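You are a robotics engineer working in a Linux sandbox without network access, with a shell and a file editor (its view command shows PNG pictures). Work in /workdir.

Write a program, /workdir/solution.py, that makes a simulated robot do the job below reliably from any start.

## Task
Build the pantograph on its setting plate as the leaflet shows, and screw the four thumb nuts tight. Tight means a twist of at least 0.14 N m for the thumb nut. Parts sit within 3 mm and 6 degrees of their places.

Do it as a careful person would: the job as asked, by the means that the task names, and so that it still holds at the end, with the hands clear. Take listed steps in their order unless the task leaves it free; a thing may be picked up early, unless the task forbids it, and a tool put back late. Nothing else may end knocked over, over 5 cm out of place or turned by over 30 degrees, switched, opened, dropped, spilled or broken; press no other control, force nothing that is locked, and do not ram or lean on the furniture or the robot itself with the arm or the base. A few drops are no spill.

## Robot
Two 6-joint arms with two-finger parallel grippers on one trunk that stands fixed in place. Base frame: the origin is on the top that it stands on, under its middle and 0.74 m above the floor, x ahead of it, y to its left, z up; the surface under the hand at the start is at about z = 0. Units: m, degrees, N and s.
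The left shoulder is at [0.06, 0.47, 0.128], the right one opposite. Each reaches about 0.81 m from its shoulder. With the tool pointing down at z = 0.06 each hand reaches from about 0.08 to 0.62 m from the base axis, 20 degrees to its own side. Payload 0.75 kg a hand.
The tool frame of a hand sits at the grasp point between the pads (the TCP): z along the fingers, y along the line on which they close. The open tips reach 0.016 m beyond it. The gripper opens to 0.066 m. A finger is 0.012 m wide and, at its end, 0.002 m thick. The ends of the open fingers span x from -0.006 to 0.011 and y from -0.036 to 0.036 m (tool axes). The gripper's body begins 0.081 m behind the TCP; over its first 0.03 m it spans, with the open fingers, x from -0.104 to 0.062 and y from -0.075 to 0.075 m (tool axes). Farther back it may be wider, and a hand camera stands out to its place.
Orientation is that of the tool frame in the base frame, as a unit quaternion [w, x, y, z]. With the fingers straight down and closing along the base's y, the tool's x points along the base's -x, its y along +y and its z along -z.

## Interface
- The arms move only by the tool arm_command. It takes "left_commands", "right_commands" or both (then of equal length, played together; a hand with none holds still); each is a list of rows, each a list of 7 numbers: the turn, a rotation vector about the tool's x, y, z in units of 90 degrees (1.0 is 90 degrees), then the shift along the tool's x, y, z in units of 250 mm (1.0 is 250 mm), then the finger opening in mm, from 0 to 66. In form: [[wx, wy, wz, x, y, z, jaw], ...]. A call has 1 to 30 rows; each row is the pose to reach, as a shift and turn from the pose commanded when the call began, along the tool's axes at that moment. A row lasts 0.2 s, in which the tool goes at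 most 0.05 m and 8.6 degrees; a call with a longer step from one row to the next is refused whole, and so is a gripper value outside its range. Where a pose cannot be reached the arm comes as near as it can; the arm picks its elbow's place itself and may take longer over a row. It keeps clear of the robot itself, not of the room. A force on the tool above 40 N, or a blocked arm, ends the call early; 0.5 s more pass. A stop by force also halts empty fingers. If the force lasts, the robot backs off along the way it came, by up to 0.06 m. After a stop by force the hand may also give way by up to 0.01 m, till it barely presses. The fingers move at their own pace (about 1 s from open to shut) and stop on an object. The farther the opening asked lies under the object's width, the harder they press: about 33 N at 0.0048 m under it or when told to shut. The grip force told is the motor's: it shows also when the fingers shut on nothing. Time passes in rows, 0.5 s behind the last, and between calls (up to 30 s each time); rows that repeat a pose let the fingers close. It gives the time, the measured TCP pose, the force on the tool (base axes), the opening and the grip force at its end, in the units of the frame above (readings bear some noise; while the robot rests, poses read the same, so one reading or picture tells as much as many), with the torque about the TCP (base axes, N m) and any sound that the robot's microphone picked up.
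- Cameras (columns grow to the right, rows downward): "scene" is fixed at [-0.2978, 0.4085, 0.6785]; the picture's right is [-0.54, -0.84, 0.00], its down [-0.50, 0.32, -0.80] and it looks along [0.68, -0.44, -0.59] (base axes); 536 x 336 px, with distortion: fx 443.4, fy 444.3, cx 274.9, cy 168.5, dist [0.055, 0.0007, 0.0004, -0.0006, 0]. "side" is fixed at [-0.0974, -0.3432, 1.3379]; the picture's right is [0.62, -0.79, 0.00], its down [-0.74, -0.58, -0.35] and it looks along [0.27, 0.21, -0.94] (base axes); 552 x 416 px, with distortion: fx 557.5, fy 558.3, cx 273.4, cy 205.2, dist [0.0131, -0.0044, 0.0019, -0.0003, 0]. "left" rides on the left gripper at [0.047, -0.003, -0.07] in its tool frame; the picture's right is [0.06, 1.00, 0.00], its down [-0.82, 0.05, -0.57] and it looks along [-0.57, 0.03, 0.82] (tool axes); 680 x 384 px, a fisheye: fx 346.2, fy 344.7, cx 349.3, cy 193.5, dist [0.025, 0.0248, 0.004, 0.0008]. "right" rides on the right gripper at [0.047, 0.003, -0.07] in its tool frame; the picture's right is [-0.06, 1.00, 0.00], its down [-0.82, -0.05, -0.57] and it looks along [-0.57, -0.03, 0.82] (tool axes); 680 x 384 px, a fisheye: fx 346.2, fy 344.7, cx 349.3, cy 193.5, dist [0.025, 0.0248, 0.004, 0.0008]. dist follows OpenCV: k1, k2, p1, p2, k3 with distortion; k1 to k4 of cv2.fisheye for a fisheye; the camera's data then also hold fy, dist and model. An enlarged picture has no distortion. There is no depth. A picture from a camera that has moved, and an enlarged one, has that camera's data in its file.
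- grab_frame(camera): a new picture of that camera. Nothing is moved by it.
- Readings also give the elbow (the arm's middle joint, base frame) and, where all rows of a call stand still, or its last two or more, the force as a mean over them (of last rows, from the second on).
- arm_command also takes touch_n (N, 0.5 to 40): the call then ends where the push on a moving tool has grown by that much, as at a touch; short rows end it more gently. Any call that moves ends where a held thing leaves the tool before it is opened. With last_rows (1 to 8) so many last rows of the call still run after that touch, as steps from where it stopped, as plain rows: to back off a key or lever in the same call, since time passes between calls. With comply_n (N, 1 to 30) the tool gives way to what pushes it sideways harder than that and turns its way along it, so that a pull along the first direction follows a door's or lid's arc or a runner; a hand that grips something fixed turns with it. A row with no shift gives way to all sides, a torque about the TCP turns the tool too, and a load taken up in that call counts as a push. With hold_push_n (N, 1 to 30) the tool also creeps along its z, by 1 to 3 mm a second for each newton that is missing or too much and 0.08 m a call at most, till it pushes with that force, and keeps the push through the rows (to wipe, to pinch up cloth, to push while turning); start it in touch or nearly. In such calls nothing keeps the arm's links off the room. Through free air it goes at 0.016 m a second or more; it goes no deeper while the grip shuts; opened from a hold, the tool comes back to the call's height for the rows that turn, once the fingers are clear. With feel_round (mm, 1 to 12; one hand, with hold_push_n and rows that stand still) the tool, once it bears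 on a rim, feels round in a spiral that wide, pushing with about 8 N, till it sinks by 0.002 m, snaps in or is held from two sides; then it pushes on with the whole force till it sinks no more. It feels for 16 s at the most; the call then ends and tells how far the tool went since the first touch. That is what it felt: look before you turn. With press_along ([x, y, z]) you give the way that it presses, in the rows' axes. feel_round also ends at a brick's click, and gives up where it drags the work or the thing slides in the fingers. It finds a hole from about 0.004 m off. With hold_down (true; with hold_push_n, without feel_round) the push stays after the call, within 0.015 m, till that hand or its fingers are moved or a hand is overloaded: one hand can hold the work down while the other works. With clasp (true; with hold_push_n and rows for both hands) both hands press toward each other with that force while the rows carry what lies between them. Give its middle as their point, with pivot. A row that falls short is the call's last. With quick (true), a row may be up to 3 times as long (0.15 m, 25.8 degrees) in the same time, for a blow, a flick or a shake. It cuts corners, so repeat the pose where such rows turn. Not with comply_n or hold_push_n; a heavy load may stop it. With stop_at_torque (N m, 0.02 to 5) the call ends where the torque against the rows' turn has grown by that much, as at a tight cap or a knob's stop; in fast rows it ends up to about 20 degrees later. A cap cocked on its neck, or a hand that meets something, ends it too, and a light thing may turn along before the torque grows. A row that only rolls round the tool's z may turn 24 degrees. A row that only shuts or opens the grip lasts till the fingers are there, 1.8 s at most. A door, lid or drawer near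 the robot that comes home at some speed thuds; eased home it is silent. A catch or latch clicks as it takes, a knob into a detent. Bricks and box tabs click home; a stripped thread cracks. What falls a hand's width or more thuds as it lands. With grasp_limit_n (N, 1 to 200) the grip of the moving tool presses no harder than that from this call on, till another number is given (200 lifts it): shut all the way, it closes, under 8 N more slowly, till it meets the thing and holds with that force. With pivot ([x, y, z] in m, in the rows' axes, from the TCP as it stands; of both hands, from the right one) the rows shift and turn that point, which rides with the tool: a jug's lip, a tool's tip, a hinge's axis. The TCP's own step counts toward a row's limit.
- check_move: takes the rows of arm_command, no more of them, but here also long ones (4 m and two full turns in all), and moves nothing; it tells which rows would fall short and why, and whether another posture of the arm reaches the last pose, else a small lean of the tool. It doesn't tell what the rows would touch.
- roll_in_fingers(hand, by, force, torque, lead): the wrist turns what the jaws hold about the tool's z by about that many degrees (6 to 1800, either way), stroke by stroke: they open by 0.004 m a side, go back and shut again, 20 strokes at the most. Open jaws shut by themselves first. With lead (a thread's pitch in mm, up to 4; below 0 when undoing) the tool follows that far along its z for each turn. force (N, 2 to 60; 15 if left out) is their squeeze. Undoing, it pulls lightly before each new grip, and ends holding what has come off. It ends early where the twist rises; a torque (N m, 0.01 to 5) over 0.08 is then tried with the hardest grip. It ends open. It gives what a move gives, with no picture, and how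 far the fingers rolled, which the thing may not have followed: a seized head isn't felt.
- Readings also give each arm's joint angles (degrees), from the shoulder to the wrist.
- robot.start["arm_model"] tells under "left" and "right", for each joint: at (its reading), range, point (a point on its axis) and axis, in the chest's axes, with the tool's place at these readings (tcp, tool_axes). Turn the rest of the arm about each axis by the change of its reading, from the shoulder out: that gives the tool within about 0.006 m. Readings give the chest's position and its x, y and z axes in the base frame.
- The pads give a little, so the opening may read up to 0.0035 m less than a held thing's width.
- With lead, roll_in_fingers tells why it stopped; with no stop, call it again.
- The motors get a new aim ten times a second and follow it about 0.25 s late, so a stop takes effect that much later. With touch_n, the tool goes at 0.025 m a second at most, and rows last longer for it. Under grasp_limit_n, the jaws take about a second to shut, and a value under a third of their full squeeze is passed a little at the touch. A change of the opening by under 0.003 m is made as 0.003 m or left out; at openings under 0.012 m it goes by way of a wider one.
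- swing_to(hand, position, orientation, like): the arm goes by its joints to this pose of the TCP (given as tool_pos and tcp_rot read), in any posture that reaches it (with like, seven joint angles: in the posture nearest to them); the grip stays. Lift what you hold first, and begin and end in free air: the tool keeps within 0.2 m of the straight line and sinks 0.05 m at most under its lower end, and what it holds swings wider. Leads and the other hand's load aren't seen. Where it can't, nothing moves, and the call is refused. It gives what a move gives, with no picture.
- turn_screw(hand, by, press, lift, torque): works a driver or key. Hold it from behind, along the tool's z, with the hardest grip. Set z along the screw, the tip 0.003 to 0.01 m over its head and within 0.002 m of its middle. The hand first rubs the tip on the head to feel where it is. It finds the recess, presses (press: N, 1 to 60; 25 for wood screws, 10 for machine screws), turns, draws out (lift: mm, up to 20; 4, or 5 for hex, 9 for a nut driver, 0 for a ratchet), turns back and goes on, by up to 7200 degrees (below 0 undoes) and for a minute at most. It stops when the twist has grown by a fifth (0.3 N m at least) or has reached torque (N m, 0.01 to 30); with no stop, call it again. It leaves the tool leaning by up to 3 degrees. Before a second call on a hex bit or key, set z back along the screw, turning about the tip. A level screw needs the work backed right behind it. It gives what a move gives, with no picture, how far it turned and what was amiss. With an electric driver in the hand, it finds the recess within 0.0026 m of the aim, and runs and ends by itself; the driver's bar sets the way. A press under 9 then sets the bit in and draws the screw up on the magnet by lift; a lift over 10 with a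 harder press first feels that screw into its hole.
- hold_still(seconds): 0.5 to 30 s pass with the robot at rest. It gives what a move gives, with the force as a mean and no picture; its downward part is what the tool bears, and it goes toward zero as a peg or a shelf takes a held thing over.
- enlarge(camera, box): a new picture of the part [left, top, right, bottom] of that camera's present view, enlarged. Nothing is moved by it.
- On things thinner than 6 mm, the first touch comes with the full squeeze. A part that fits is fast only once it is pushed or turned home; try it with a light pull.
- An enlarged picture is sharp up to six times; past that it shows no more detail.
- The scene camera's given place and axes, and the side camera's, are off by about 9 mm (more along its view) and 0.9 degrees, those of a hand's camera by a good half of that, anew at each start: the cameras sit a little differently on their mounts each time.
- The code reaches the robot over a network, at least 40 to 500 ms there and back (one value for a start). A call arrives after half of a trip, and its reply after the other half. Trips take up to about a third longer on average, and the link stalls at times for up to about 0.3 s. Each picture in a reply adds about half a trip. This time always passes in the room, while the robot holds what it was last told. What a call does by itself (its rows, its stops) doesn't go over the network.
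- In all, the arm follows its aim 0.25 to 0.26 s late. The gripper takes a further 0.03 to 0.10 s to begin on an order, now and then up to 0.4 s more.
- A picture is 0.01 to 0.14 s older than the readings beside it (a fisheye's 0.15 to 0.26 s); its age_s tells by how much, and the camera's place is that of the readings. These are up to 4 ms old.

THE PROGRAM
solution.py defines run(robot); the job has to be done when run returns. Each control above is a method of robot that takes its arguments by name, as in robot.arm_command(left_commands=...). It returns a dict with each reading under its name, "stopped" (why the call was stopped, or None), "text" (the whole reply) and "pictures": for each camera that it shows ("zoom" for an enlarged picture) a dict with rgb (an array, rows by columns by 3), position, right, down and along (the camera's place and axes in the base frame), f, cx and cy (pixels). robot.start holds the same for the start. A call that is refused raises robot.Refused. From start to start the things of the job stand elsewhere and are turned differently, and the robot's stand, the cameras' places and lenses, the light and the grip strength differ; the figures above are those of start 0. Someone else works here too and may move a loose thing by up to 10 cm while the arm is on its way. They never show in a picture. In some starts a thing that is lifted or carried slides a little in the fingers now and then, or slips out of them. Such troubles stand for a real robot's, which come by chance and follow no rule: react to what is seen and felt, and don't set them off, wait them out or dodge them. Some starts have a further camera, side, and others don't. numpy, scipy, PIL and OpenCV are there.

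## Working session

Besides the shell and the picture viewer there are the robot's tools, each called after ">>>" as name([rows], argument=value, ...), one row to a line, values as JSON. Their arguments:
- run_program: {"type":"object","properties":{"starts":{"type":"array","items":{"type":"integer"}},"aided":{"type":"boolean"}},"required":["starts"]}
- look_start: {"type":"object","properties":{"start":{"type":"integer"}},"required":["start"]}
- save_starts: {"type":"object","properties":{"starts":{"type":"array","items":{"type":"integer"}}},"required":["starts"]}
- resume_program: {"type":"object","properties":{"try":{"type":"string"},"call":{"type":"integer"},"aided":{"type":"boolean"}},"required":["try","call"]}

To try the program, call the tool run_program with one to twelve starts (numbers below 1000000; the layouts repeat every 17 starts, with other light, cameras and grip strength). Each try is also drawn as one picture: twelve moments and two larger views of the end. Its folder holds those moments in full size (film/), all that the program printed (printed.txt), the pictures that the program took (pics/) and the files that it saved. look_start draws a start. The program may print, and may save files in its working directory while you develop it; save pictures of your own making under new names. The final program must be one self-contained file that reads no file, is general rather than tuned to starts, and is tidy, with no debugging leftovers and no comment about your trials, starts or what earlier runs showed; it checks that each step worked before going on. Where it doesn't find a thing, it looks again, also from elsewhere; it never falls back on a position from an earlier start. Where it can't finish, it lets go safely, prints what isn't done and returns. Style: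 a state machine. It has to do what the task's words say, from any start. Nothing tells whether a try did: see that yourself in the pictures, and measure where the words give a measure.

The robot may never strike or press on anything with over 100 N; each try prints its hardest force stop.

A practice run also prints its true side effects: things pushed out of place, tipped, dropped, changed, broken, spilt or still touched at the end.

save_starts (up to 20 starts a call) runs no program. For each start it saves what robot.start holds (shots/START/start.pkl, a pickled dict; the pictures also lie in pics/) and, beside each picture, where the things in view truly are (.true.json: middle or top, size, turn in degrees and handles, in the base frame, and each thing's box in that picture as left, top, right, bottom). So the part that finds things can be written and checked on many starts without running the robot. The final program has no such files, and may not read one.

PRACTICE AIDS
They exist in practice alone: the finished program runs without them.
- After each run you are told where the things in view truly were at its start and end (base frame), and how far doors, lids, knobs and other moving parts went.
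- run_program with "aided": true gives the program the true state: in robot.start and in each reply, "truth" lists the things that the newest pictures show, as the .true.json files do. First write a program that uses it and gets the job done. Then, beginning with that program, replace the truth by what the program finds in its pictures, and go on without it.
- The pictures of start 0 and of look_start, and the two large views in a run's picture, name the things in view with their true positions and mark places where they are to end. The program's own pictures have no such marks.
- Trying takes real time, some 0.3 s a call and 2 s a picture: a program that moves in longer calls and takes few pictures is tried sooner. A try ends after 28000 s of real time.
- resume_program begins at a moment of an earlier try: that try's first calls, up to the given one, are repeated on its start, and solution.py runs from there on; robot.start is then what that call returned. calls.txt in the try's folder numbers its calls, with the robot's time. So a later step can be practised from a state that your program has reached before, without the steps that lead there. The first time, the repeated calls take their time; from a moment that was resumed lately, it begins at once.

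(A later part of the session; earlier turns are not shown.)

View /workdir/tmp/a.png

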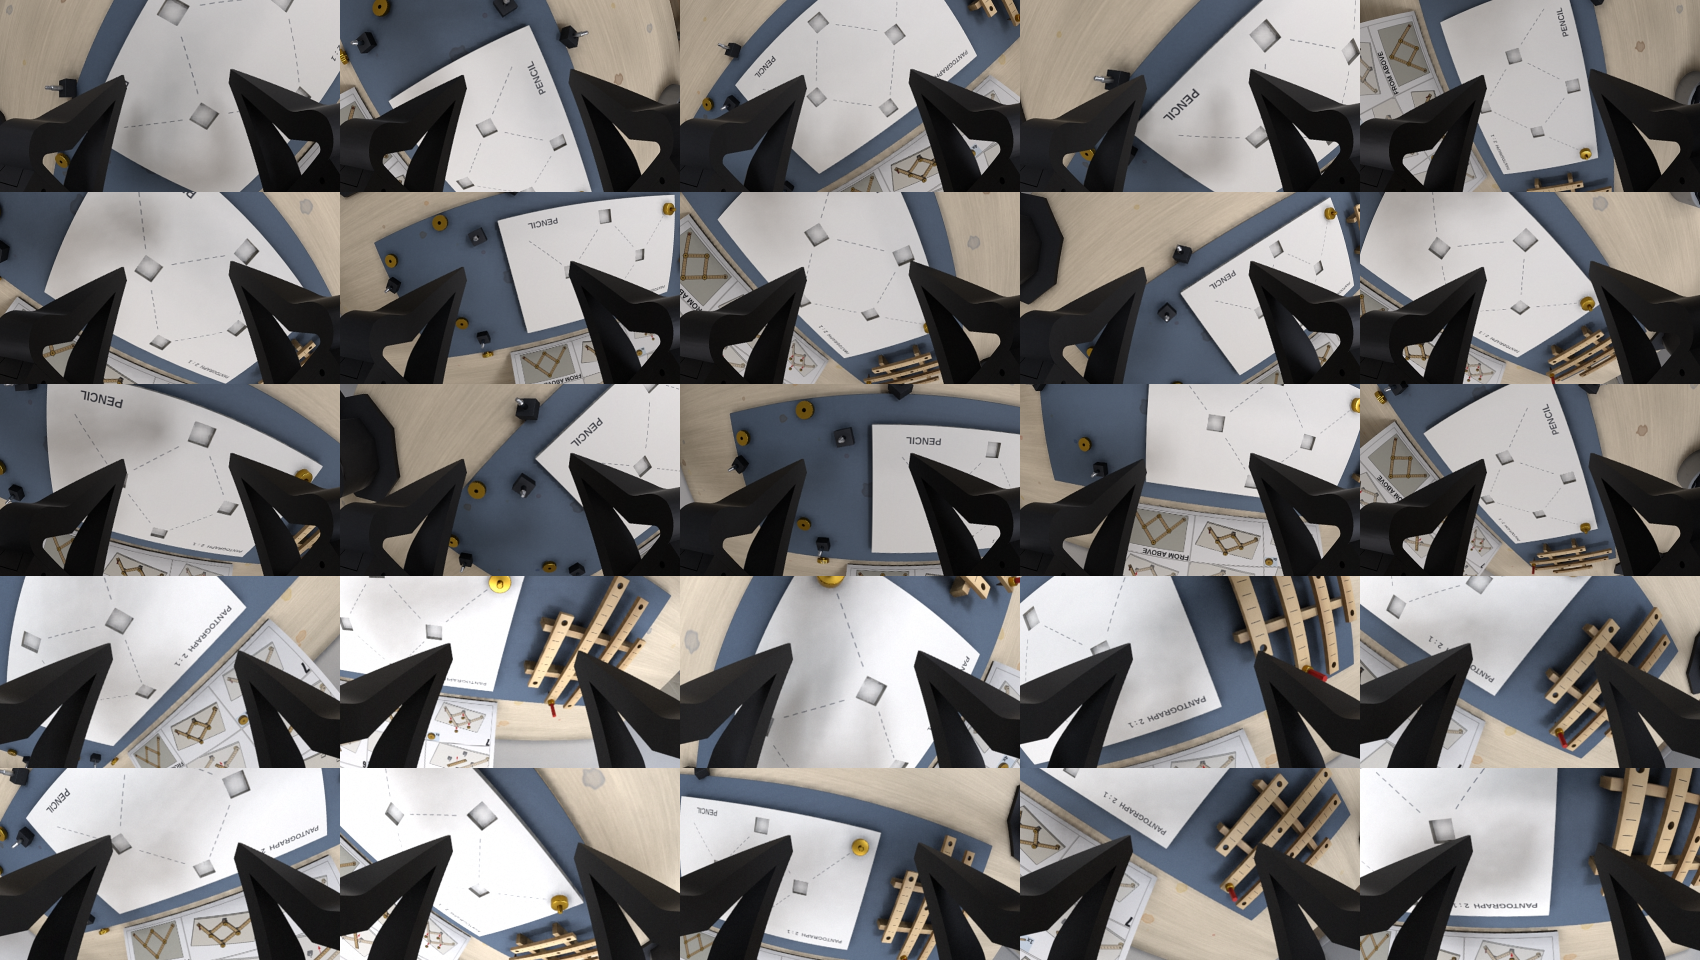

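```bash
mkdir -p /workdir/dev; cd /workdir/dev; cat > lib0.py <<'EOF'
import numpy as np, cv2
from scipy.spatial.transform import Rotation as Ro
from scipy.ndimage import map_coordinates
def pose(R=np.eye(3),p=(0,0,0)):
    T=np.eye(4); T[:3,:3]=R; T[:3,3]=p; return T
def inv(T):
    return pose(T[:3,:3].T,-T[:3,:3].T@T[:3,3])
def rot(v): return cv2.Rodrigues(np.asarray(v,float))[0]
def rotvec(R): return Ro.from_matrix(R).as_rotvec()
def rz(a): return rot([0,0,np.radians(a)])
def ap(T,P): return P@T[:3,:3].T+T[:3,3]
def qpose(p,q): return pose(Ro.from_quat([q[1],q[2],q[3],q[0]]).as_matrix(),p)
class View:
    def __init__(s,pic):
        s.rgb=pic['rgb']; s.h,s.w=s.rgb.shape[:2]
        R=np.array([pic['right'],pic['down'],pic['along']]).T
        U,_,Vt=np.linalg.svd(R); s.T=pose(U@Vt,pic['position'])
        s.f=np.array([pic['f'],pic.get('fy',pic['f'])]); s.c=np.array([pic['cx'],pic['cy']])
        s.model=pic.get('model'); s.dist=np.array(pic.get('dist',[0,0,0,0,0]),float)
    def project(s,P):
        if s.model=='fisheye':
            r=np.hypot(P[...,0],P[...,1])+1e-12; th=np.arctan2(r,P[...,2]); t2=th*th; k=s.dist
            d=th*(1+t2*(k[0]+t2*(k[1]+t2*(k[2]+t2*k[3]))))
            return P[...,:2]*(d/r)[...,None]*s.f+s.c
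        xy=P[...,:2]/np.maximum(P[...,2:],1e-4)
        if s.model=='radial':
            k=s.dist; x,y=xy[...,0],xy[...,1]; r2=x*x+y*y; g=1+r2*(k[0]+r2*(k[1]+r2*k[4]))
            xy=np.stack([x*g+2*k[2]*x*y+k[3]*(r2+2*x*x),y*g+k[2]*(r2+2*y*y)+2*k[3]*x*y],-1)
        return xy*s.f+s.c
    def rays(s,uv):
        m=(np.asarray(uv,float)-s.c)/s.f
        if s.model=='fisheye':
            d=np.hypot(m[...,0],m[...,1])+1e-12; th=d.copy(); k=s.dist
            for _ in range(8):
                t2=th*th; th=th-(th*(1+t2*(k[0]+t2*(k[1]+t2*(k[2]+t2*k[3]))))-d)/(1+t2*(3*k[0]+t2*(5*k[1]+t2*(7*k[2]+9*t2*k[3]))))
            return np.concatenate([m*(np.sin(th)/d)[...,None],np.cos(th)[...,None]],-1)
        v=np.concatenate([m,np.ones_like(m[...,:1])],-1); return v/np.linalg.norm(v,axis=-1,keepdims=True)
def rectify(v,Tco,x0,x1,y0,y1,z,res):
    xs=np.arange(x1,x0,-res); ys=np.arange(y1,y0,-res)
    X,Y=np.meshgrid(xs,ys,indexing='ij')
    uv=v.project(ap(Tco,np.stack([X,Y,np.full_like(X,z)],-1))).astype(np.float32)
    return cv2.remap(v.rgb,uv[...,0],uv[...,1],cv2.INTER_CUBIC)
EOF
cat > t1.py <<'EOF'
from lib0 import *
import pickle,json
TP=pose(rz(7),[0.366,-0.044,0.017])
f='../runs/002_start0/pics/011_zoom'
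j=json.load(open(f+'.json')); j['rgb']=cv2.imread(f+'.png')[:,:,::-1].copy(); v=View(j)
im=cv2.resize(v.rgb[:,:,::-1],None,fx=3,fy=3,interpolation=cv2.INTER_CUBIC)
cv2.imwrite('../tmp/a.png',im)
EOF
python3 t1.py
```

```text
(no output)
```

```bash
cd /workdir; cat > solution.py <<'EOF'
import numpy as np, time, pickle
from scipy.spatial.transform import Rotation as Ro
def quat(yaw,pitch,roll=0):
    R=Ro.from_euler('z',yaw,degrees=True)*Ro.from_quat([0,1,0,0])*Ro.from_euler('y',pitch,degrees=True)*Ro.from_euler('x',roll,degrees=True)
    q=R.as_quat(); return [q[3],q[0],q[1],q[2]]
def proj(pic,P):
    R=np.array([pic['right'],pic['down'],pic['along']]); c=R@(np.array(P)-pic['position'])
    if pic['model']=='fisheye':
        r=np.hypot(c[0],c[1]); th=np.arctan2(r,c[2]); k=pic['dist']; d=th*(1+k[0]*th**2+k[1]*th**4)
        return np.array([pic['cx'],pic['cy']])+pic['f']*c[:2]/r*d, np.linalg.norm(c)
    return np.array([pic['cx'],pic['cy']])+pic['f']*c[:2]/c[2], np.linalg.norm(c)
def run(robot):
    log=[]
    def zoom(cam,g,P,rad,tag):
        uv,d=proj(g,P); h=g['f']*rad/d; H,W=g['rgb'].shape[:2]
        box=[max(0,uv[0]-h),max(0,uv[1]-h),min(W,uv[0]+h),min(H,uv[1]+h)]
        try: r=robot.enlarge(camera=cam,box=[float(b) for b in box])
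        except robot.Refused as e: print(tag,e); return
        z=r['pictures']['zoom']; print(tag,np.round(box),z['f'],z['cx'],z['cy'],z['rgb'].shape)
        log.append(dict(tag=tag,cam=cam,pic=z,full=g,box=box))
    def look(hand,P,dist,yaw,pitch,rad,tag):
        q=quat(yaw,pitch); R=Ro.from_quat([q[1],q[2],q[3],q[0]]).as_matrix()
        d=np.array([-0.33,0,0.94]); p=np.array(P)-R@(np.array([0.047,0,-0.07])+dist*d)
        try: robot.swing_to(hand=hand,position=p.tolist(),orientation=q,like=robot.start[hand+'_joint angles'])
        except robot.Refused as e: print(tag,e,p); return
        robot.hold_still(seconds=0.5)
        g=robot.grab_frame(camera=hand)['pictures'][hand]
        zoom(hand,g,P,rad,tag)
    sc=robot.start['pictures']['scene']
    zoom('scene',sc,[0.27,0.09,0.03],0.04,'pivot')
    zoom('scene',sc,[0.43,0.25,0.04],0.05,'pencil')
    robot.swing_to(hand='left',position=[0.3,0.4,0.25],orientation=quat(0,0))
    for yaw,pitch in((0,0),(60,15),(-50,25),(20,40)):
        look('right',[0.298,-0.264,0.028],0.16,yaw,pitch,0.04,'post')
        look('right',[0.264,-0.321,0.015],0.15,yaw,pitch,0.035,'nut')
    look('right',[0.554,-0.3,0.011],0.14,0,10,0.035,'nutT')
    look('right',[0.554,-0.3,0.011],0.14,-50,10,0.035,'nutT')
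    for yaw,pitch in((0,-15),(30,0),(70,15)):
        look('right',[0.366,-0.044,0.017],0.36,yaw,pitch,0.2,'plate')
        look('right',[0.36,-0.11,0.017],0.16,yaw,pitch,0.05,'pocket')
    robot.swing_to(hand='right',position=[0.3,-0.3,0.25],orientation=quat(0,0))
    for yaw,pitch in((0,-15),(-40,0),(-70,15)):
        look('left',[0.366,-0.044,0.017],0.36,yaw,pitch,0.2,'plate')
        look('left',[0.27,0.09,0.03],0.16,yaw,pitch,0.04,'pivot')
        look('left',[0.328,0.26,0.035],0.30,yaw,pitch,0.15,'bars')
        look('left',[0.328,0.284,0.035],0.14,yaw,pitch,0.035,'hole')
        look('left',[0.43,0.25,0.043],0.17,yaw,pitch,0.05,'pencil')
    pickle.dump(log,open('log.pkl','wb'))
EOF
```

```text
(no output)
```

>>> run_program(starts=[0])

```text
start 0: the program ran to its end; ended at 76 s after 116 calls; force stops 0; side effects: none; picture: runs/006_start0/film.png
truly, at the start (base frame, m): long bar middle [0.328, 0.284, 0.035], turned 7.0 degrees; short bar middle [0.339, 0.19, 0.035], turned 7.0 degrees; pencil bar middle [0.321, 0.235, 0.043], turned 7.0 degrees; short bar middle [0.322, 0.332, 0.035], turned 7.0 degrees; joint post middle [0.221, -0.201, 0.024], turned -130.0 degrees; joint post middle [0.497, -0.295, 0.028], turned 8.0 degrees; joint post middle [0.353, -0.448, 0.028], turned 46.0 degrees; joint post middle [0.298, -0.264, 0.028], turned -164.0 degrees; thumb nut middle [0.306, -0.433, 0.015], turned -64.0 degrees; thumb nut middle [0.264, -0.321, 0.015], turned -24.0 degrees; thumb nut middle [0.455, -0.33, 0.015], turned 84.0 degrees; thumb nut middle [0.554, -0.3, 0.011], turned 155.0 degrees; setting plate middle [0.366, -0.044, 0.026], turned -83.0 degrees; pantograph board middle [0.366, -0.044, 0.016], turned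 -83.0 degrees; pantograph leaflet middle [0.631, -0.028, 0.133], turned -83.0 degrees
truly, at the end (base frame, m): long bar middle [0.328, 0.284, 0.035], turned 7.0 degrees; short bar middle [0.339, 0.19, 0.035], turned 7.0 degrees; pencil bar middle [0.321, 0.235, 0.043], turned 7.0 degrees; short bar middle [0.322, 0.332, 0.035], turned 7.0 degrees; joint post middle [0.221, -0.201, 0.024], turned -130.0 degrees; joint post middle [0.497, -0.295, 0.028], turned 8.0 degrees; joint post middle [0.353, -0.448, 0.028], turned 46.0 degrees; joint post middle [0.298, -0.264, 0.028], turned -164.0 degrees; thumb nut middle [0.306, -0.433, 0.015], turned -64.0 degrees; thumb nut middle [0.264, -0.321, 0.015], turned -24.0 degrees; thumb nut middle [0.455, -0.33, 0.015], turned 84.0 degrees; thumb nut middle [0.554, -0.3, 0.011], turned 155.0 degrees; pantograph board middle [0.366, -0.044, 0.016], turned -83.0 degrees; setting plate middle [0.366, -0.044, 0.026], turned -83.0 degrees; pantograph leaflet middle [0.631, -0.028, 0.133], turned -83.0 degrees
pivot [235. 215. 274. 254.] 3830.4 442.2 -403.7 (332, 536, 3)
pencil [128. 193. 174. 238.] 3273.4 1176.9 -177.7 (332, 536, 3)
post [270.  20. 450. 199.] 1174.4 298.7 659.4 (680, 680, 3)
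nut [272.  26. 436. 190.] 1289.9 320.2 691.4 (680, 680, 3)
post [262.  22. 439. 200.] 1201.3 334.5 658.4 (680, 680, 3)
nut [264.  24. 431. 191.] 1272.6 349.5 688.9 (680, 680, 3)
post [276.  12. 455. 190.] 1164.5 275.9 692.9 (680, 680, 3)
nut [273.  20. 439. 186.] 1266.2 312.2 706.4 (680, 680, 3)
post [265.  15. 444. 194.] 1171.7 318.1 679.4 (680, 680, 3)
nut [266.  18. 436. 187.] 1242.5 333.2 702.0 (680, 680, 3)
nutT [262.  25. 443. 206.] 1175.3 328.3 635.2 (680, 680, 3)
nutT [263.  16. 464. 217.] 1041.7 288.6 606.8 (680, 680, 3)
plate [158.   0. 557. 309.] 475.5 323.4 413.7 (680, 680, 3)
pocket [244.  10. 475. 241.] 896.9 306.4 547.0 (680, 680, 3)
plate [161.   0. 552. 301.] 486.4 324.8 422.0 (680, 680, 3)
pocket [239.   3. 470. 234.] 891.1 323.6 568.1 (680, 680, 3)
plate it found no way there; nothing moved [ 0.36603884 -0.04389329  0.2948377 ]
pocket [238.   0. 464. 224.] 911.4 333.8 592.1 (680, 680, 3)
plate it found no way there; nothing moved [ 0.22717949 -0.044       0.25767128]
pivot [241.  25. 420. 204.] 1178.0 413.5 643.0 (680, 680, 3)
bars [169.   0. 522. 277.] 551.9 349.0 453.4 (680, 680, 3)
hole [261.  18. 435. 192.] 1208.9 344.5 684.7 (680, 680, 3)
pencil [236.   9. 446. 219.] 992.9 367.6 603.4 (680, 680, 3)
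plate it found no way there; nothing moved [0.31099801 0.00215215 0.2854    ]
pivot [252.  24. 432. 204.] 1179.0 367.5 642.0 (680, 680, 3)
bars [168.   0. 523. 279.] 546.9 349.0 451.1 (680, 680, 3)
hole [263.  13. 439. 189.] 1190.9 334.5 694.2 (680, 680, 3)
pencil [245.   9. 456. 220.] 987.7 334.3 599.7 (680, 680, 3)
plate it found no way there; nothing moved [ 0.36603884 -0.04410671  0.2948377 ]
pivot [259.  18. 442. 200.] 1159.2 335.2 656.1 (680, 680, 3)
bars [167.   0. 527. 277.] 538.8 345.5 450.9 (680, 680, 3)
hole [265.  10. 442. 187.] 1177.1 323.8 703.5 (680, 680, 3)
pencil [247.   0. 461. 212.] 964.5 322.6 622.8 (680, 680, 3)
```

```bash
cd /workdir; python3 -c "
import pickle,cv2,numpy as np
L=pickle.load(open('runs/006_start0/log.pkl','rb'))
print([(i,l['tag']) for i,l in enumerate(L)])
def c(i,s=400):
    im=L[i]['pic']['rgb'][:,:,::-1]; h,w=im.shape[:2]; m=min(h,w); im=im[(h-m)//2:(h+m)//2,(w-m)//2:(w+m)//2]
    im=(255*(im/255.)**0.7).astype(np.uint8)
    return cv2.resize(im,(s,s),interpolation=cv2.INTER_AREA)
idx=[0,1,2,6,8,9,10,11,13,17,19,20]
cv2.imwrite('tmp/a.png',np.vstack([np.hstack([c(i) for i in idx[r*4:r*4+4]]) for r in range(3)]))
"
```

```text
[(0, 'pivot'), (1, 'pencil'), (2, 'post'), (3, 'nut'), (4, 'post'), (5, 'nut'), (6, 'post'), (7, 'nut'), (8, 'post'), (9, 'nut'), (10, 'nutT'), (11, 'nutT'), (12, 'plate'), (13, 'pocket'), (14, 'plate'), (15, 'pocket'), (16, 'pocket'), (17, 'pivot'), (18, 'bars'), (19, 'hole'), (20, 'pencil'), (21, 'pivot'), (22, 'bars'), (23, 'hole'), (24, 'pencil'), (25, 'pivot'), (26, 'bars'), (27, 'hole'), (28, 'pencil')]
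```

View /workdir/tmp/a.png

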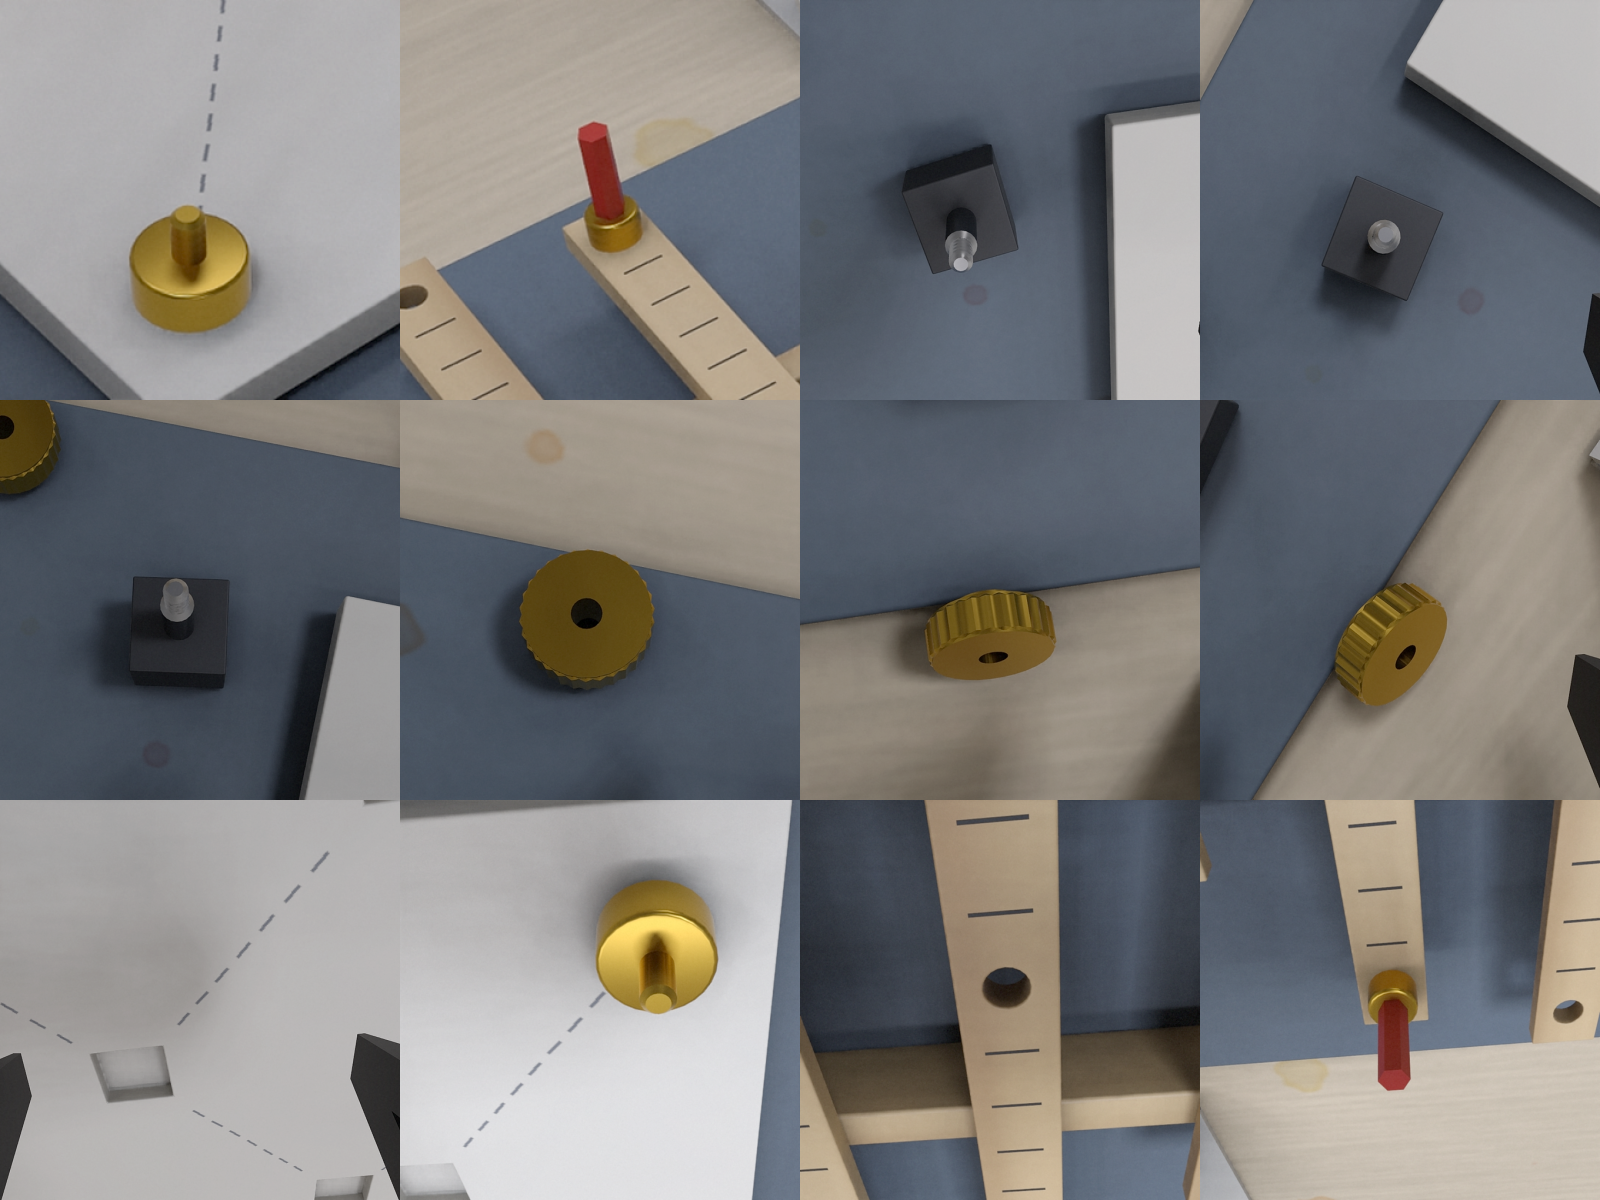

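```bash
cd /workdir/dev; cat > lib1.py <<'EOF'
from lib0 import *
# edges: P,t,n(outward 3D or 0),sil
def seg(a,b,step):
    a,b=np.array(a,float),np.array(b,float); L=np.linalg.norm(b-a); k=max(2,int(round(L/step)))
    s=(np.arange(k)+.5)/k
    return a+s[:,None]*(b-a),np.tile((b-a)/L,(k,1))
def box_edges(lo,hi,C,step,only_top=False):
    lo,hi=np.array(lo,float),np.array(hi,float); out=[]
    for ax in range(3):
        i,j=[a for a in range(3) if a!=ax]
        for si in(0,1):
            for sj in(0,1):
                a=lo.copy(); a[i]=(lo,hi)[si][i]; a[j]=(lo,hi)[sj][j]; b=a.copy(); b[ax]=hi[ax]
                fi=(C[i]-a[i])*(2*si-1)>0; fj=(C[j]-a[j])*(2*sj-1)>0
                if fi or fj: out.append(seg(a,b,step)+(fi!=fj,))
    return out
def edge_search(img,uv,nn,R):
    k=np.arange(-R-1,R+1.01,0.5); tt=np.stack([-nn[:,1],nn[:,0]],1); acc=0
    for o in(-1.5,0,1.5):
        q=(uv[:,None]+k[None,:,None]*nn[:,None]+o*tt[:,None]).astype(np.float32)
        acc=acc+cv2.remap(img,q[...,0],q[...,1],cv2.INTER_LINEAR,borderMode=cv2.BORDER_REPLICATE)
    g=np.linalg.norm(acc[:,4:]-acc[:,:-4],axis=-1)/3; kk=k[2:-2]
    gw=g*np.exp(-0.5*(kk/(R*0.8))**2)
    i=np.clip(gw.argmax(1),1,len(kk)-2); r=np.arange(len(uv))
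    a,b,c=g[r,i-1],g[r,i],g[r,i+1]
    d=np.clip(0.5*(a-c)/np.minimum(a-2*b+c,-1e-6),-1,1)
    return kk[i]+0.5*d,b
EOF
cat > t2.py <<'EOF'
from lib1 import *
import pickle
from scipy.optimize import least_squares
L=pickle.load(open('../runs/006_start0/log.pkl','rb'))
TP=pose(rz(7),[0.366,-0.044,0.017])
outs=[]
for k in (12,14):
    v=View(L[k]['pic']); T=inv(v.T)@TP
    img=cv2.GaussianBlur(v.rgb.astype(np.float32),(0,0),0.7)
    g=v.rgb.astype(np.float32).min(2); 
    for R in(25,20,12,8,4,3,2):
        C=inv(T)[:3,3]
        E=[e for e in box_edges([-.11,-.175,-0.008],[.11,.175,0],C,0.004) if abs(e[0][0,2])<1e-6]
        P=np.vstack([e[0] for e in E]); t=np.vstack([e[1] for e in E])
        uv=v.project(ap(T,P)); d=v.project(ap(T,P+1e-4*t))-uv; d/=np.linalg.norm(d,axis=1)[:,None]; nn=np.stack([-d[:,1],d[:,0]],1)
        ok=(uv>5).all(1)&(uv<675).all(1); dark=cv2.dilate((v.rgb.max(2)<45).astype(np.uint8),np.ones((15,15)))
        ok[ok]=dark[uv[ok,1].astype(int),uv[ok,0].astype(int)]==0
        P,uv,nn=P[ok],uv[ok],nn[ok]
        o,s=edge_search(img,uv,nn,R); tgt=uv+o[:,None]*nn
        f=lambda x:((v.project(ap(T@pose(rot(x[:3]),x[3:]),P))-tgt)*nn).sum(1)
        x=least_squares(f,np.zeros(6),loss='cauchy',f_scale=R/4,x_scale=[1,1,1,.1,.1,.1]).x; T=T@pose(rot(x[:3]),x[3:])
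    print(np.median(abs(f(x))),len(P)); E=TP@inv(T); print(np.degrees(rotvec(E[:3,:3]@v.T[:3,:3].T)),E[:3,3]-v.T[:3,3])
    outs.append(rectify(v,T,-.125,.125,-.19,.19,0,0.00025)[:,:,::-1])
im=outs[0].copy()
for y in np.arange(-.18,.181,.02): c=int((.19-y)/.00025); cv2.line(im,(c,0),(c,12),(0,0,255),1); cv2.putText(im,str(round(y*1000)),(c-10,25),0,.4,(0,0,255))
for x in np.arange(-.12,.121,.02): c=int((.125-x)/.00025); cv2.line(im,(0,c),(12,c),(0,0,255),1); cv2.putText(im,str(round(x*1000)),(14,c+4),0,.4,(0,0,255))
cv2.imwrite('../tmp/a.png',im)
EOF
python3 t2.py
```

```text
0.13778580572063304 145
[ -0.29393284 -11.06408833  -2.02999416] [-0.03749831  0.02047348 -0.06936329]
0.14283367363846972 219
[ -6.75286103 -24.70970292  -9.03582242] [-0.16715546  0.10105598 -0.08814347]
```

View /workdir/tmp/a.png

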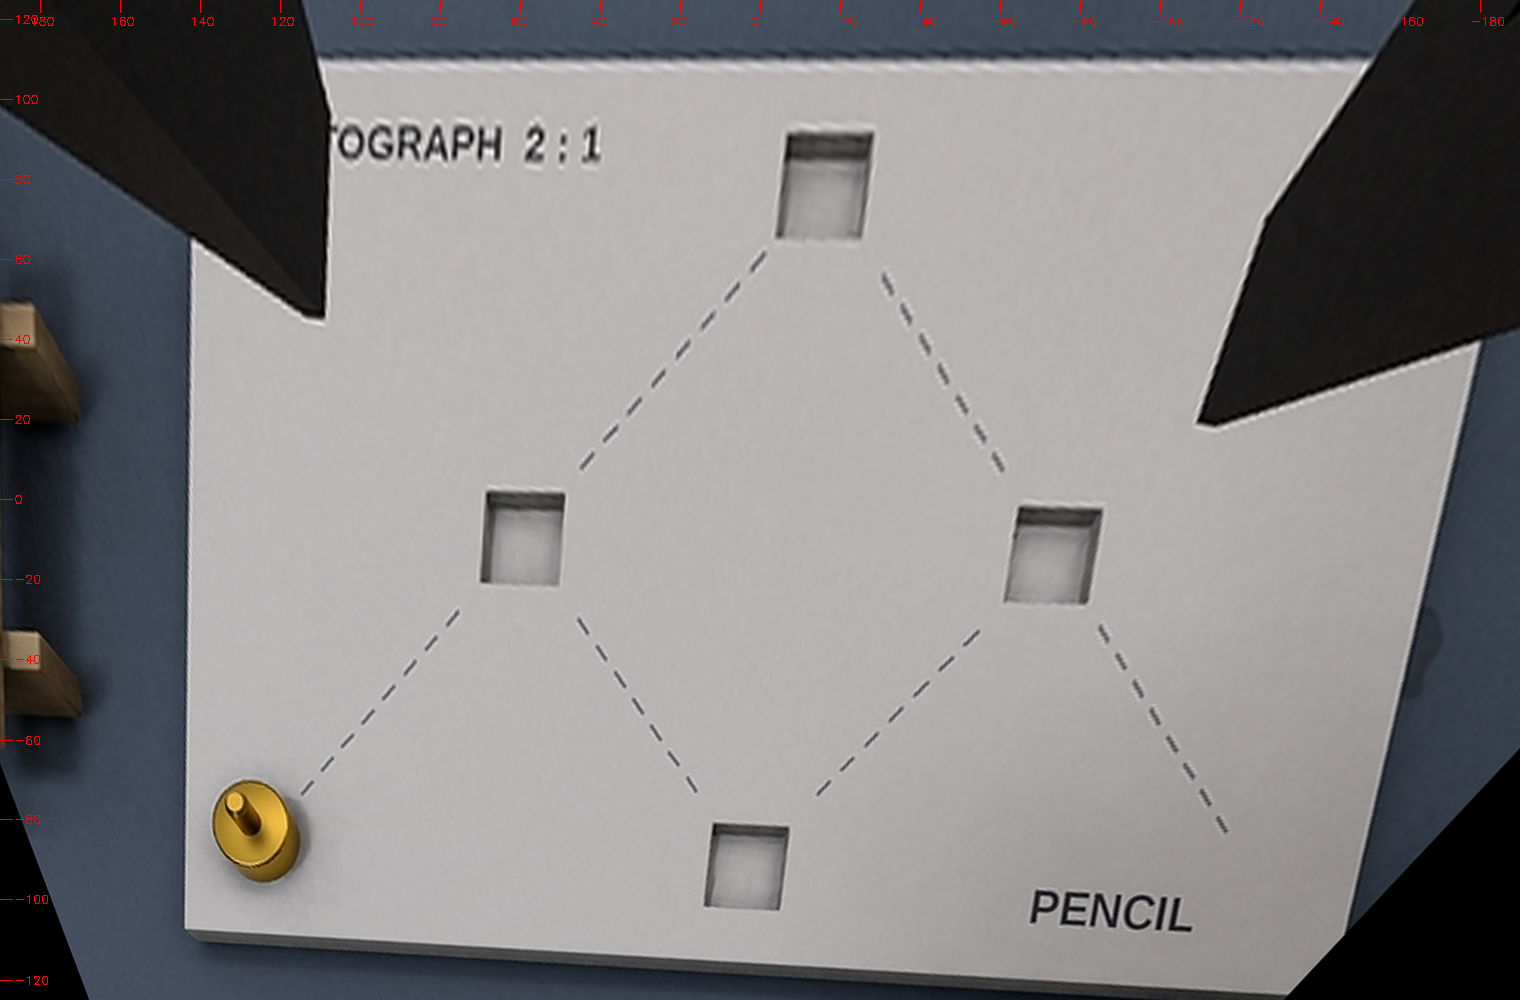

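```bash
cd /workdir/dev; cat > t3.py <<'EOF'
from lib1 import *
import pickle,json
from scipy.optimize import least_squares
TP=pose(rz(7),[0.366,-0.044,0.017])
f='../runs/002_start0/pics/011_zoom'
j=json.load(open(f+'.json')); j['rgb']=cv2.imread(f+'.png')[:,:,::-1].copy(); v=View(j)
P=np.array([[.11,.175,0],[.11,-.175,0],[-.11,-.175,0],[-.11,.175,0]]); uv=np.array([(37.3,158.9),(321.5,20.1),(478.5,118.7),(181.8,297.6)])
T=inv(v.T)@TP
f=lambda x:(v.project(ap(T@pose(rot(x[:3]),x[3:]),P))-uv).ravel()
x=least_squares(f,np.zeros(6)).x; print(x,f(x)); T=T@pose(rot(x[:3]),x[3:])
im=rectify(v,T,-.125,.125,-.19,.19,0,0.0003)[:,:,::-1].copy()
for y in np.arange(-.18,.181,.02): c=int((.19-y)/.0003); cv2.line(im,(c,0),(c,12),(0,0,255),1); cv2.putText(im,str(round(y*1000)),(c-10,25),0,.4,(0,0,255))
for x in np.arange(-.12,.121,.02): c=int((.125-x)/.0003); cv2.line(im,(0,c),(12,c),(0,0,255),1); cv2.putText(im,str(round(x*1000)),(14,c+4),0,.4,(0,0,255))
cv2.imwrite('../tmp/a.png',im)
EOF
python3 t3.py
```

```text
[-0.01103965  0.01104442 -0.01297832  0.00825536 -0.00620971 -0.01510991] [ 0.14528292 -0.1366482  -0.18162397  0.11535342  0.11904082 -0.09777142
 -0.09087795  0.11471328]
```

View /workdir/tmp/a.png

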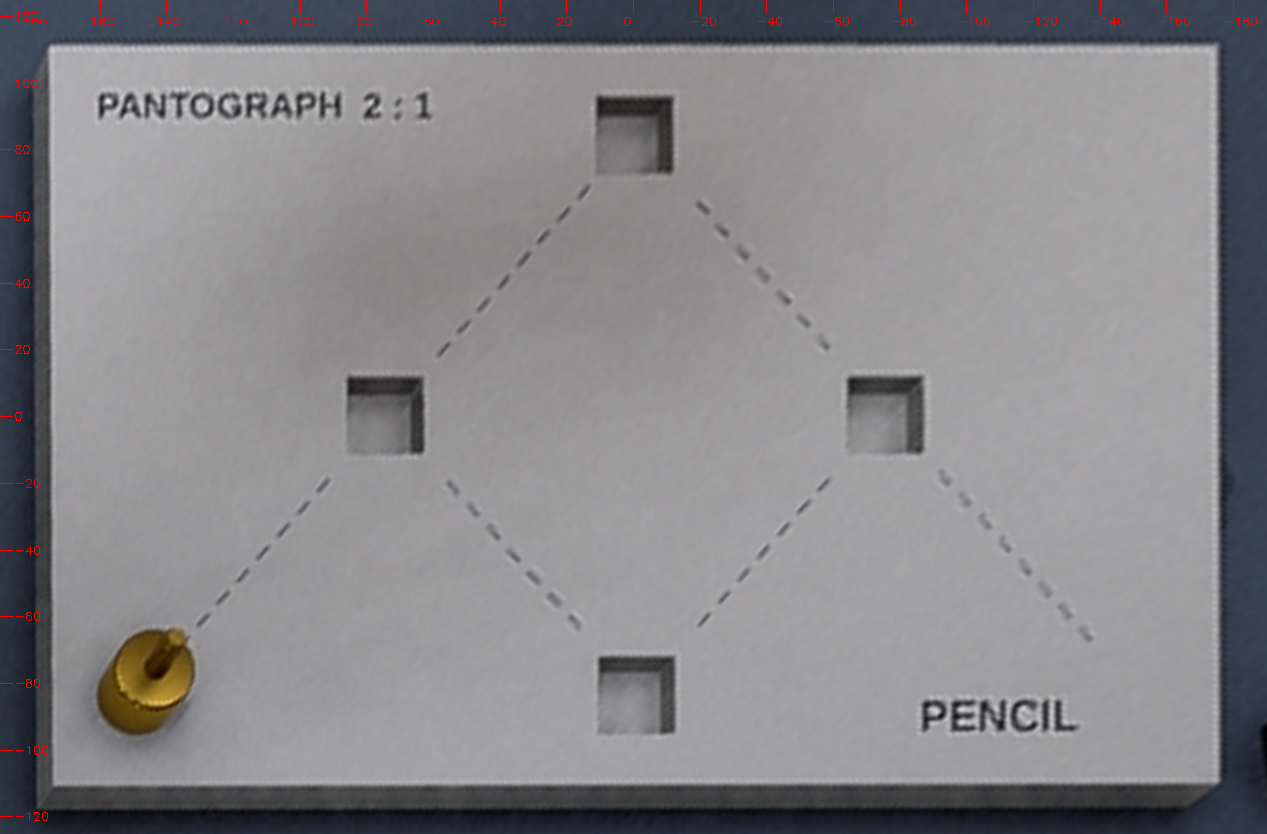

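```bash
cd /workdir/dev; cat > kin0.py <<'EOF'
from lib0 import *
J6=[0,1,3,4,5,6]
class Kin:
    def __init__(s,m,chest):
        s.q0=np.radians(np.array(m['at'])[J6]); s.pt=np.array(m['point'])[J6]+chest; s.ax=np.array(m['axis'])[J6]; s.ax/=np.linalg.norm(s.ax,axis=1)[:,None]
        U,_,Vt=np.linalg.svd(np.array(m['tool_axes']).T); s.M=pose(U@Vt,np.array(m['tcp'])+chest)
    def fk(s,q,jac=False):
        T=np.eye(4); A=[];Pt=[]
        for a,p,d in zip(s.ax,s.pt,q-s.q0):
            A.append(T[:3,:3]@a); Pt.append(ap(T,p)); R=rot(a*d); T=T@pose(R,p-R@p)
        T=T@s.M
        if not jac: return T
        A=np.array(A); return T,np.vstack([A.T,np.cross(A,T[:3,3]-np.array(Pt)).T])
    def ik(s,T,q):
        q=q.copy()
        for _ in range(30):
            F,J=s.fk(q,True); e=np.r_[rotvec(T[:3,:3]@F[:3,:3].T),T[:3,3]-F[:3,3]]
            q+=np.linalg.solve(J,e)
            if abs(e).max()<1e-8: break
        return q
EOF
cat > t4.py <<'EOF'
from kin0 import *
import pickle
np.set_printoptions(precision=2,suppress=True,linewidth=200)
for run in ('005_start0','005_start17'):
  d=pickle.load(open(f'../runs/{run}/log.pkl','rb'))
  for hand in('right','left'):
    K=Kin(d['model'][hand],np.array([0,0,0.128])); prev=None; rows=[]
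    for l in d['log']:
        if l['hand']!=hand: continue
        r=l['r']; q=np.radians(np.array(r[hand+'_joint angles'])[J6]); Tm=qpose(r[hand+'_tool_pos'],r[hand+'_tcp_rot'])
        F=K.fk(q); qm=K.ik(Tm,q); qc=K.ik(qpose(*l['cmd']),q)
        if prev is not None: rows.append(np.r_[(F[:3,3]-Tm[:3,3])*1e3,np.degrees(qm-q),np.degrees(qc-qm),np.degrees(qm-prev),np.degrees(qm)])
        prev=qm
    R=np.array(rows); print(run,hand,'fk err',R[:,:3].mean(0),R[:,:3].std(0),'dq',R[:,3:9].std(0))
    for j in range(6):
        e=R[:,9+j]; m=R[:,15+j]
        print(' j',j,'pos',e[m>1].mean().round(3),e[m>1].std().round(3),'neg',e[m<-1].mean().round(3),e[m<-1].std().round(3))
    if run=='005_start0' and hand=='right': print(R[:16,9:])
EOF
python3 t4.py
```

```text
005_start0 right fk err [ 0.16 -0.02 -0.09] [0.2  0.2  0.31] dq [0.04 0.05 0.08 0.04 0.07 0.06]
 j 0 pos 0.143 0.112 neg -0.065 0.106
 j 1 pos -0.305 0.143 neg -1.467 0.271
 j 2 pos 0.017 0.143 neg -0.848 0.208
 j 3 pos 0.188 0.132 neg -0.138 0.112
 j 4 pos 0.194 0.178 neg -0.265 0.147
 j 5 pos 0.168 0.194 neg -0.228 0.137
[[   0.21   -1.71   -0.9    -0.25    0.34   -0.18    1.73   -3.78   -3.36  -21.25   23.49 -119.6    46.91   22.07   77.46   -1.73  103.15  -27.44]
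 [  -0.17   -0.33   -0.94    0.25    0.2     0.05   -0.99   20.48  -41.15   22.18    3.76  108.72   45.93   42.54   36.31   20.45  106.92   81.28]
 [   0.34   -1.69   -0.02   -0.27   -0.25    0.25    4.75  -27.02   61.     -5.35  -34.45    1.78   50.67   15.52   97.32   15.1    72.47   83.06]
 [   0.16   -0.38   -0.78   -0.22    0.13   -0.3     5.25   10.93  -40.57  -24.02   37.29 -111.55   55.92   26.45   56.75   -8.92  109.76  -28.49]
 [  -0.1    -0.39    0.1     0.18   -0.28    0.25   -6.6     0.27   17.86   12.3   -21.31   31.27   49.33   26.72   74.61    3.38   88.45    2.78]
 [  -0.17   -1.54    0.08    0.32    0.01   -0.18   -9.56  -23.33   16.87    5.98    3.9    42.04   39.77    3.39   91.48    9.36   92.35   44.82]
 [   0.09   -0.28   -0.77   -0.03   -0.2    -0.16   14.25   14.49   -8.85  -11.14  -12.57  -59.9    54.02   17.88   82.63   -1.77   79.78  -15.08]
 [  -0.06   -1.08   -0.23    0.15    0.03    0.28  -11.72  -24.61   25.71   23.69    3.31   76.45   42.3    -6.73  108.35   21.92   83.09   61.37]
 [   0.13   -0.38   -0.73   -0.07   -0.34   -0.26   15.31   25.98  -28.76  -14.61   -0.92  -60.92   57.61   19.25   79.59    7.31   82.17    0.44]
 [   0.2    -0.36    0.1    -0.15   -0.35    0.21    1.68    3.73    1.5    -8.44   -2.54   32.78   59.29   22.99   81.09   -1.13   79.63   33.22]
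 [  -0.2    -1.17   -0.15    0.34    0.3    -0.01  -16.19  -23.87   29.12   12.75    0.75   46.26   43.1    -0.88  110.21   11.62   80.38   79.49]
 [   0.12   -0.08   -0.98   -0.      0.36   -0.29    0.34    7.5   -13.04  -10.     11.22  -41.24   43.44    6.62   97.17    1.62   91.6    38.25]
 [   0.07   -0.22   -1.09    0.03    0.39   -0.03    1.43   25.37  -44.67   -0.78   15.35   -8.16   44.86   31.99   52.49    0.83  106.95   30.09]
 [   0.26   -1.27   -0.19   -0.24   -0.09    0.14    5.7   -32.63   48.36   -2.23  -30.93  -54.49   50.56   -0.65  100.86   -1.4    76.03  -24.4 ]
 [  -0.02   -0.27   -0.82   -0.25    0.29   -0.09   -7.25   25.35  -16.15  -14.33   15.36    2.61   43.31   24.7    84.71  -15.73   91.38  -21.79]
 [   0.24   -1.23   -0.05    0.16    0.23    0.15    5.72  -29.41   16.72   18.31    1.49   10.97   49.03   -4.71  101.43    2.58   92.88  -10.82]]
005_start0 left fk err [ 0.01  0.01 -0.01] [0.28 0.26 0.32] dq [0.03 0.08 0.13 0.06 0.09 0.06]
 j 0 pos 0.077 0.106 neg -0.069 0.124
 j 1 pos -0.475 0.308 neg -1.898 0.188
 j 2 pos 0.021 0.16 neg -0.732 0.522
 j 3 pos 0.197 0.138 neg -0.158 0.135
 j 4 pos 0.167 0.312 neg -0.238 0.13
 j 5 pos 0.235 0.153 neg -0.187 0.14
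005_start17 right fk err [-0.05  0.01  0.02] [0.2  0.18 0.28] dq [0.04 0.05 0.08 0.05 0.08 0.06]
 j 0 pos 0.148 0.088 neg -0.066 0.104
 j 1 pos -0.281 0.111 neg -1.448 0.251
 j 2 pos -0.07 0.062 neg -0.875 0.182
 j 3 pos 0.222 0.095 neg -0.163 0.107
 j 4 pos 0.144 0.149 neg -0.129 0.104
 j 5 pos 0.145 0.134 neg -0.213 0.128
005_start17 left fk err [-0.07 -0.05 -0.06] [0.27 0.22 0.29] dq [0.03 0.06 0.09 0.05 0.08 0.06]
 j 0 pos 0.081 0.081 neg -0.068 0.109
 j 1 pos -0.484 0.243 neg -1.81 0.138
 j 2 pos -0.079 0.193 neg -0.707 0.451
 j 3 pos 0.192 0.129 neg -0.207 0.107
 j 4 pos 0.193 0.285 neg -0.14 0.233
 j 5 pos 0.241 0.145 neg -0.214 0.099
```

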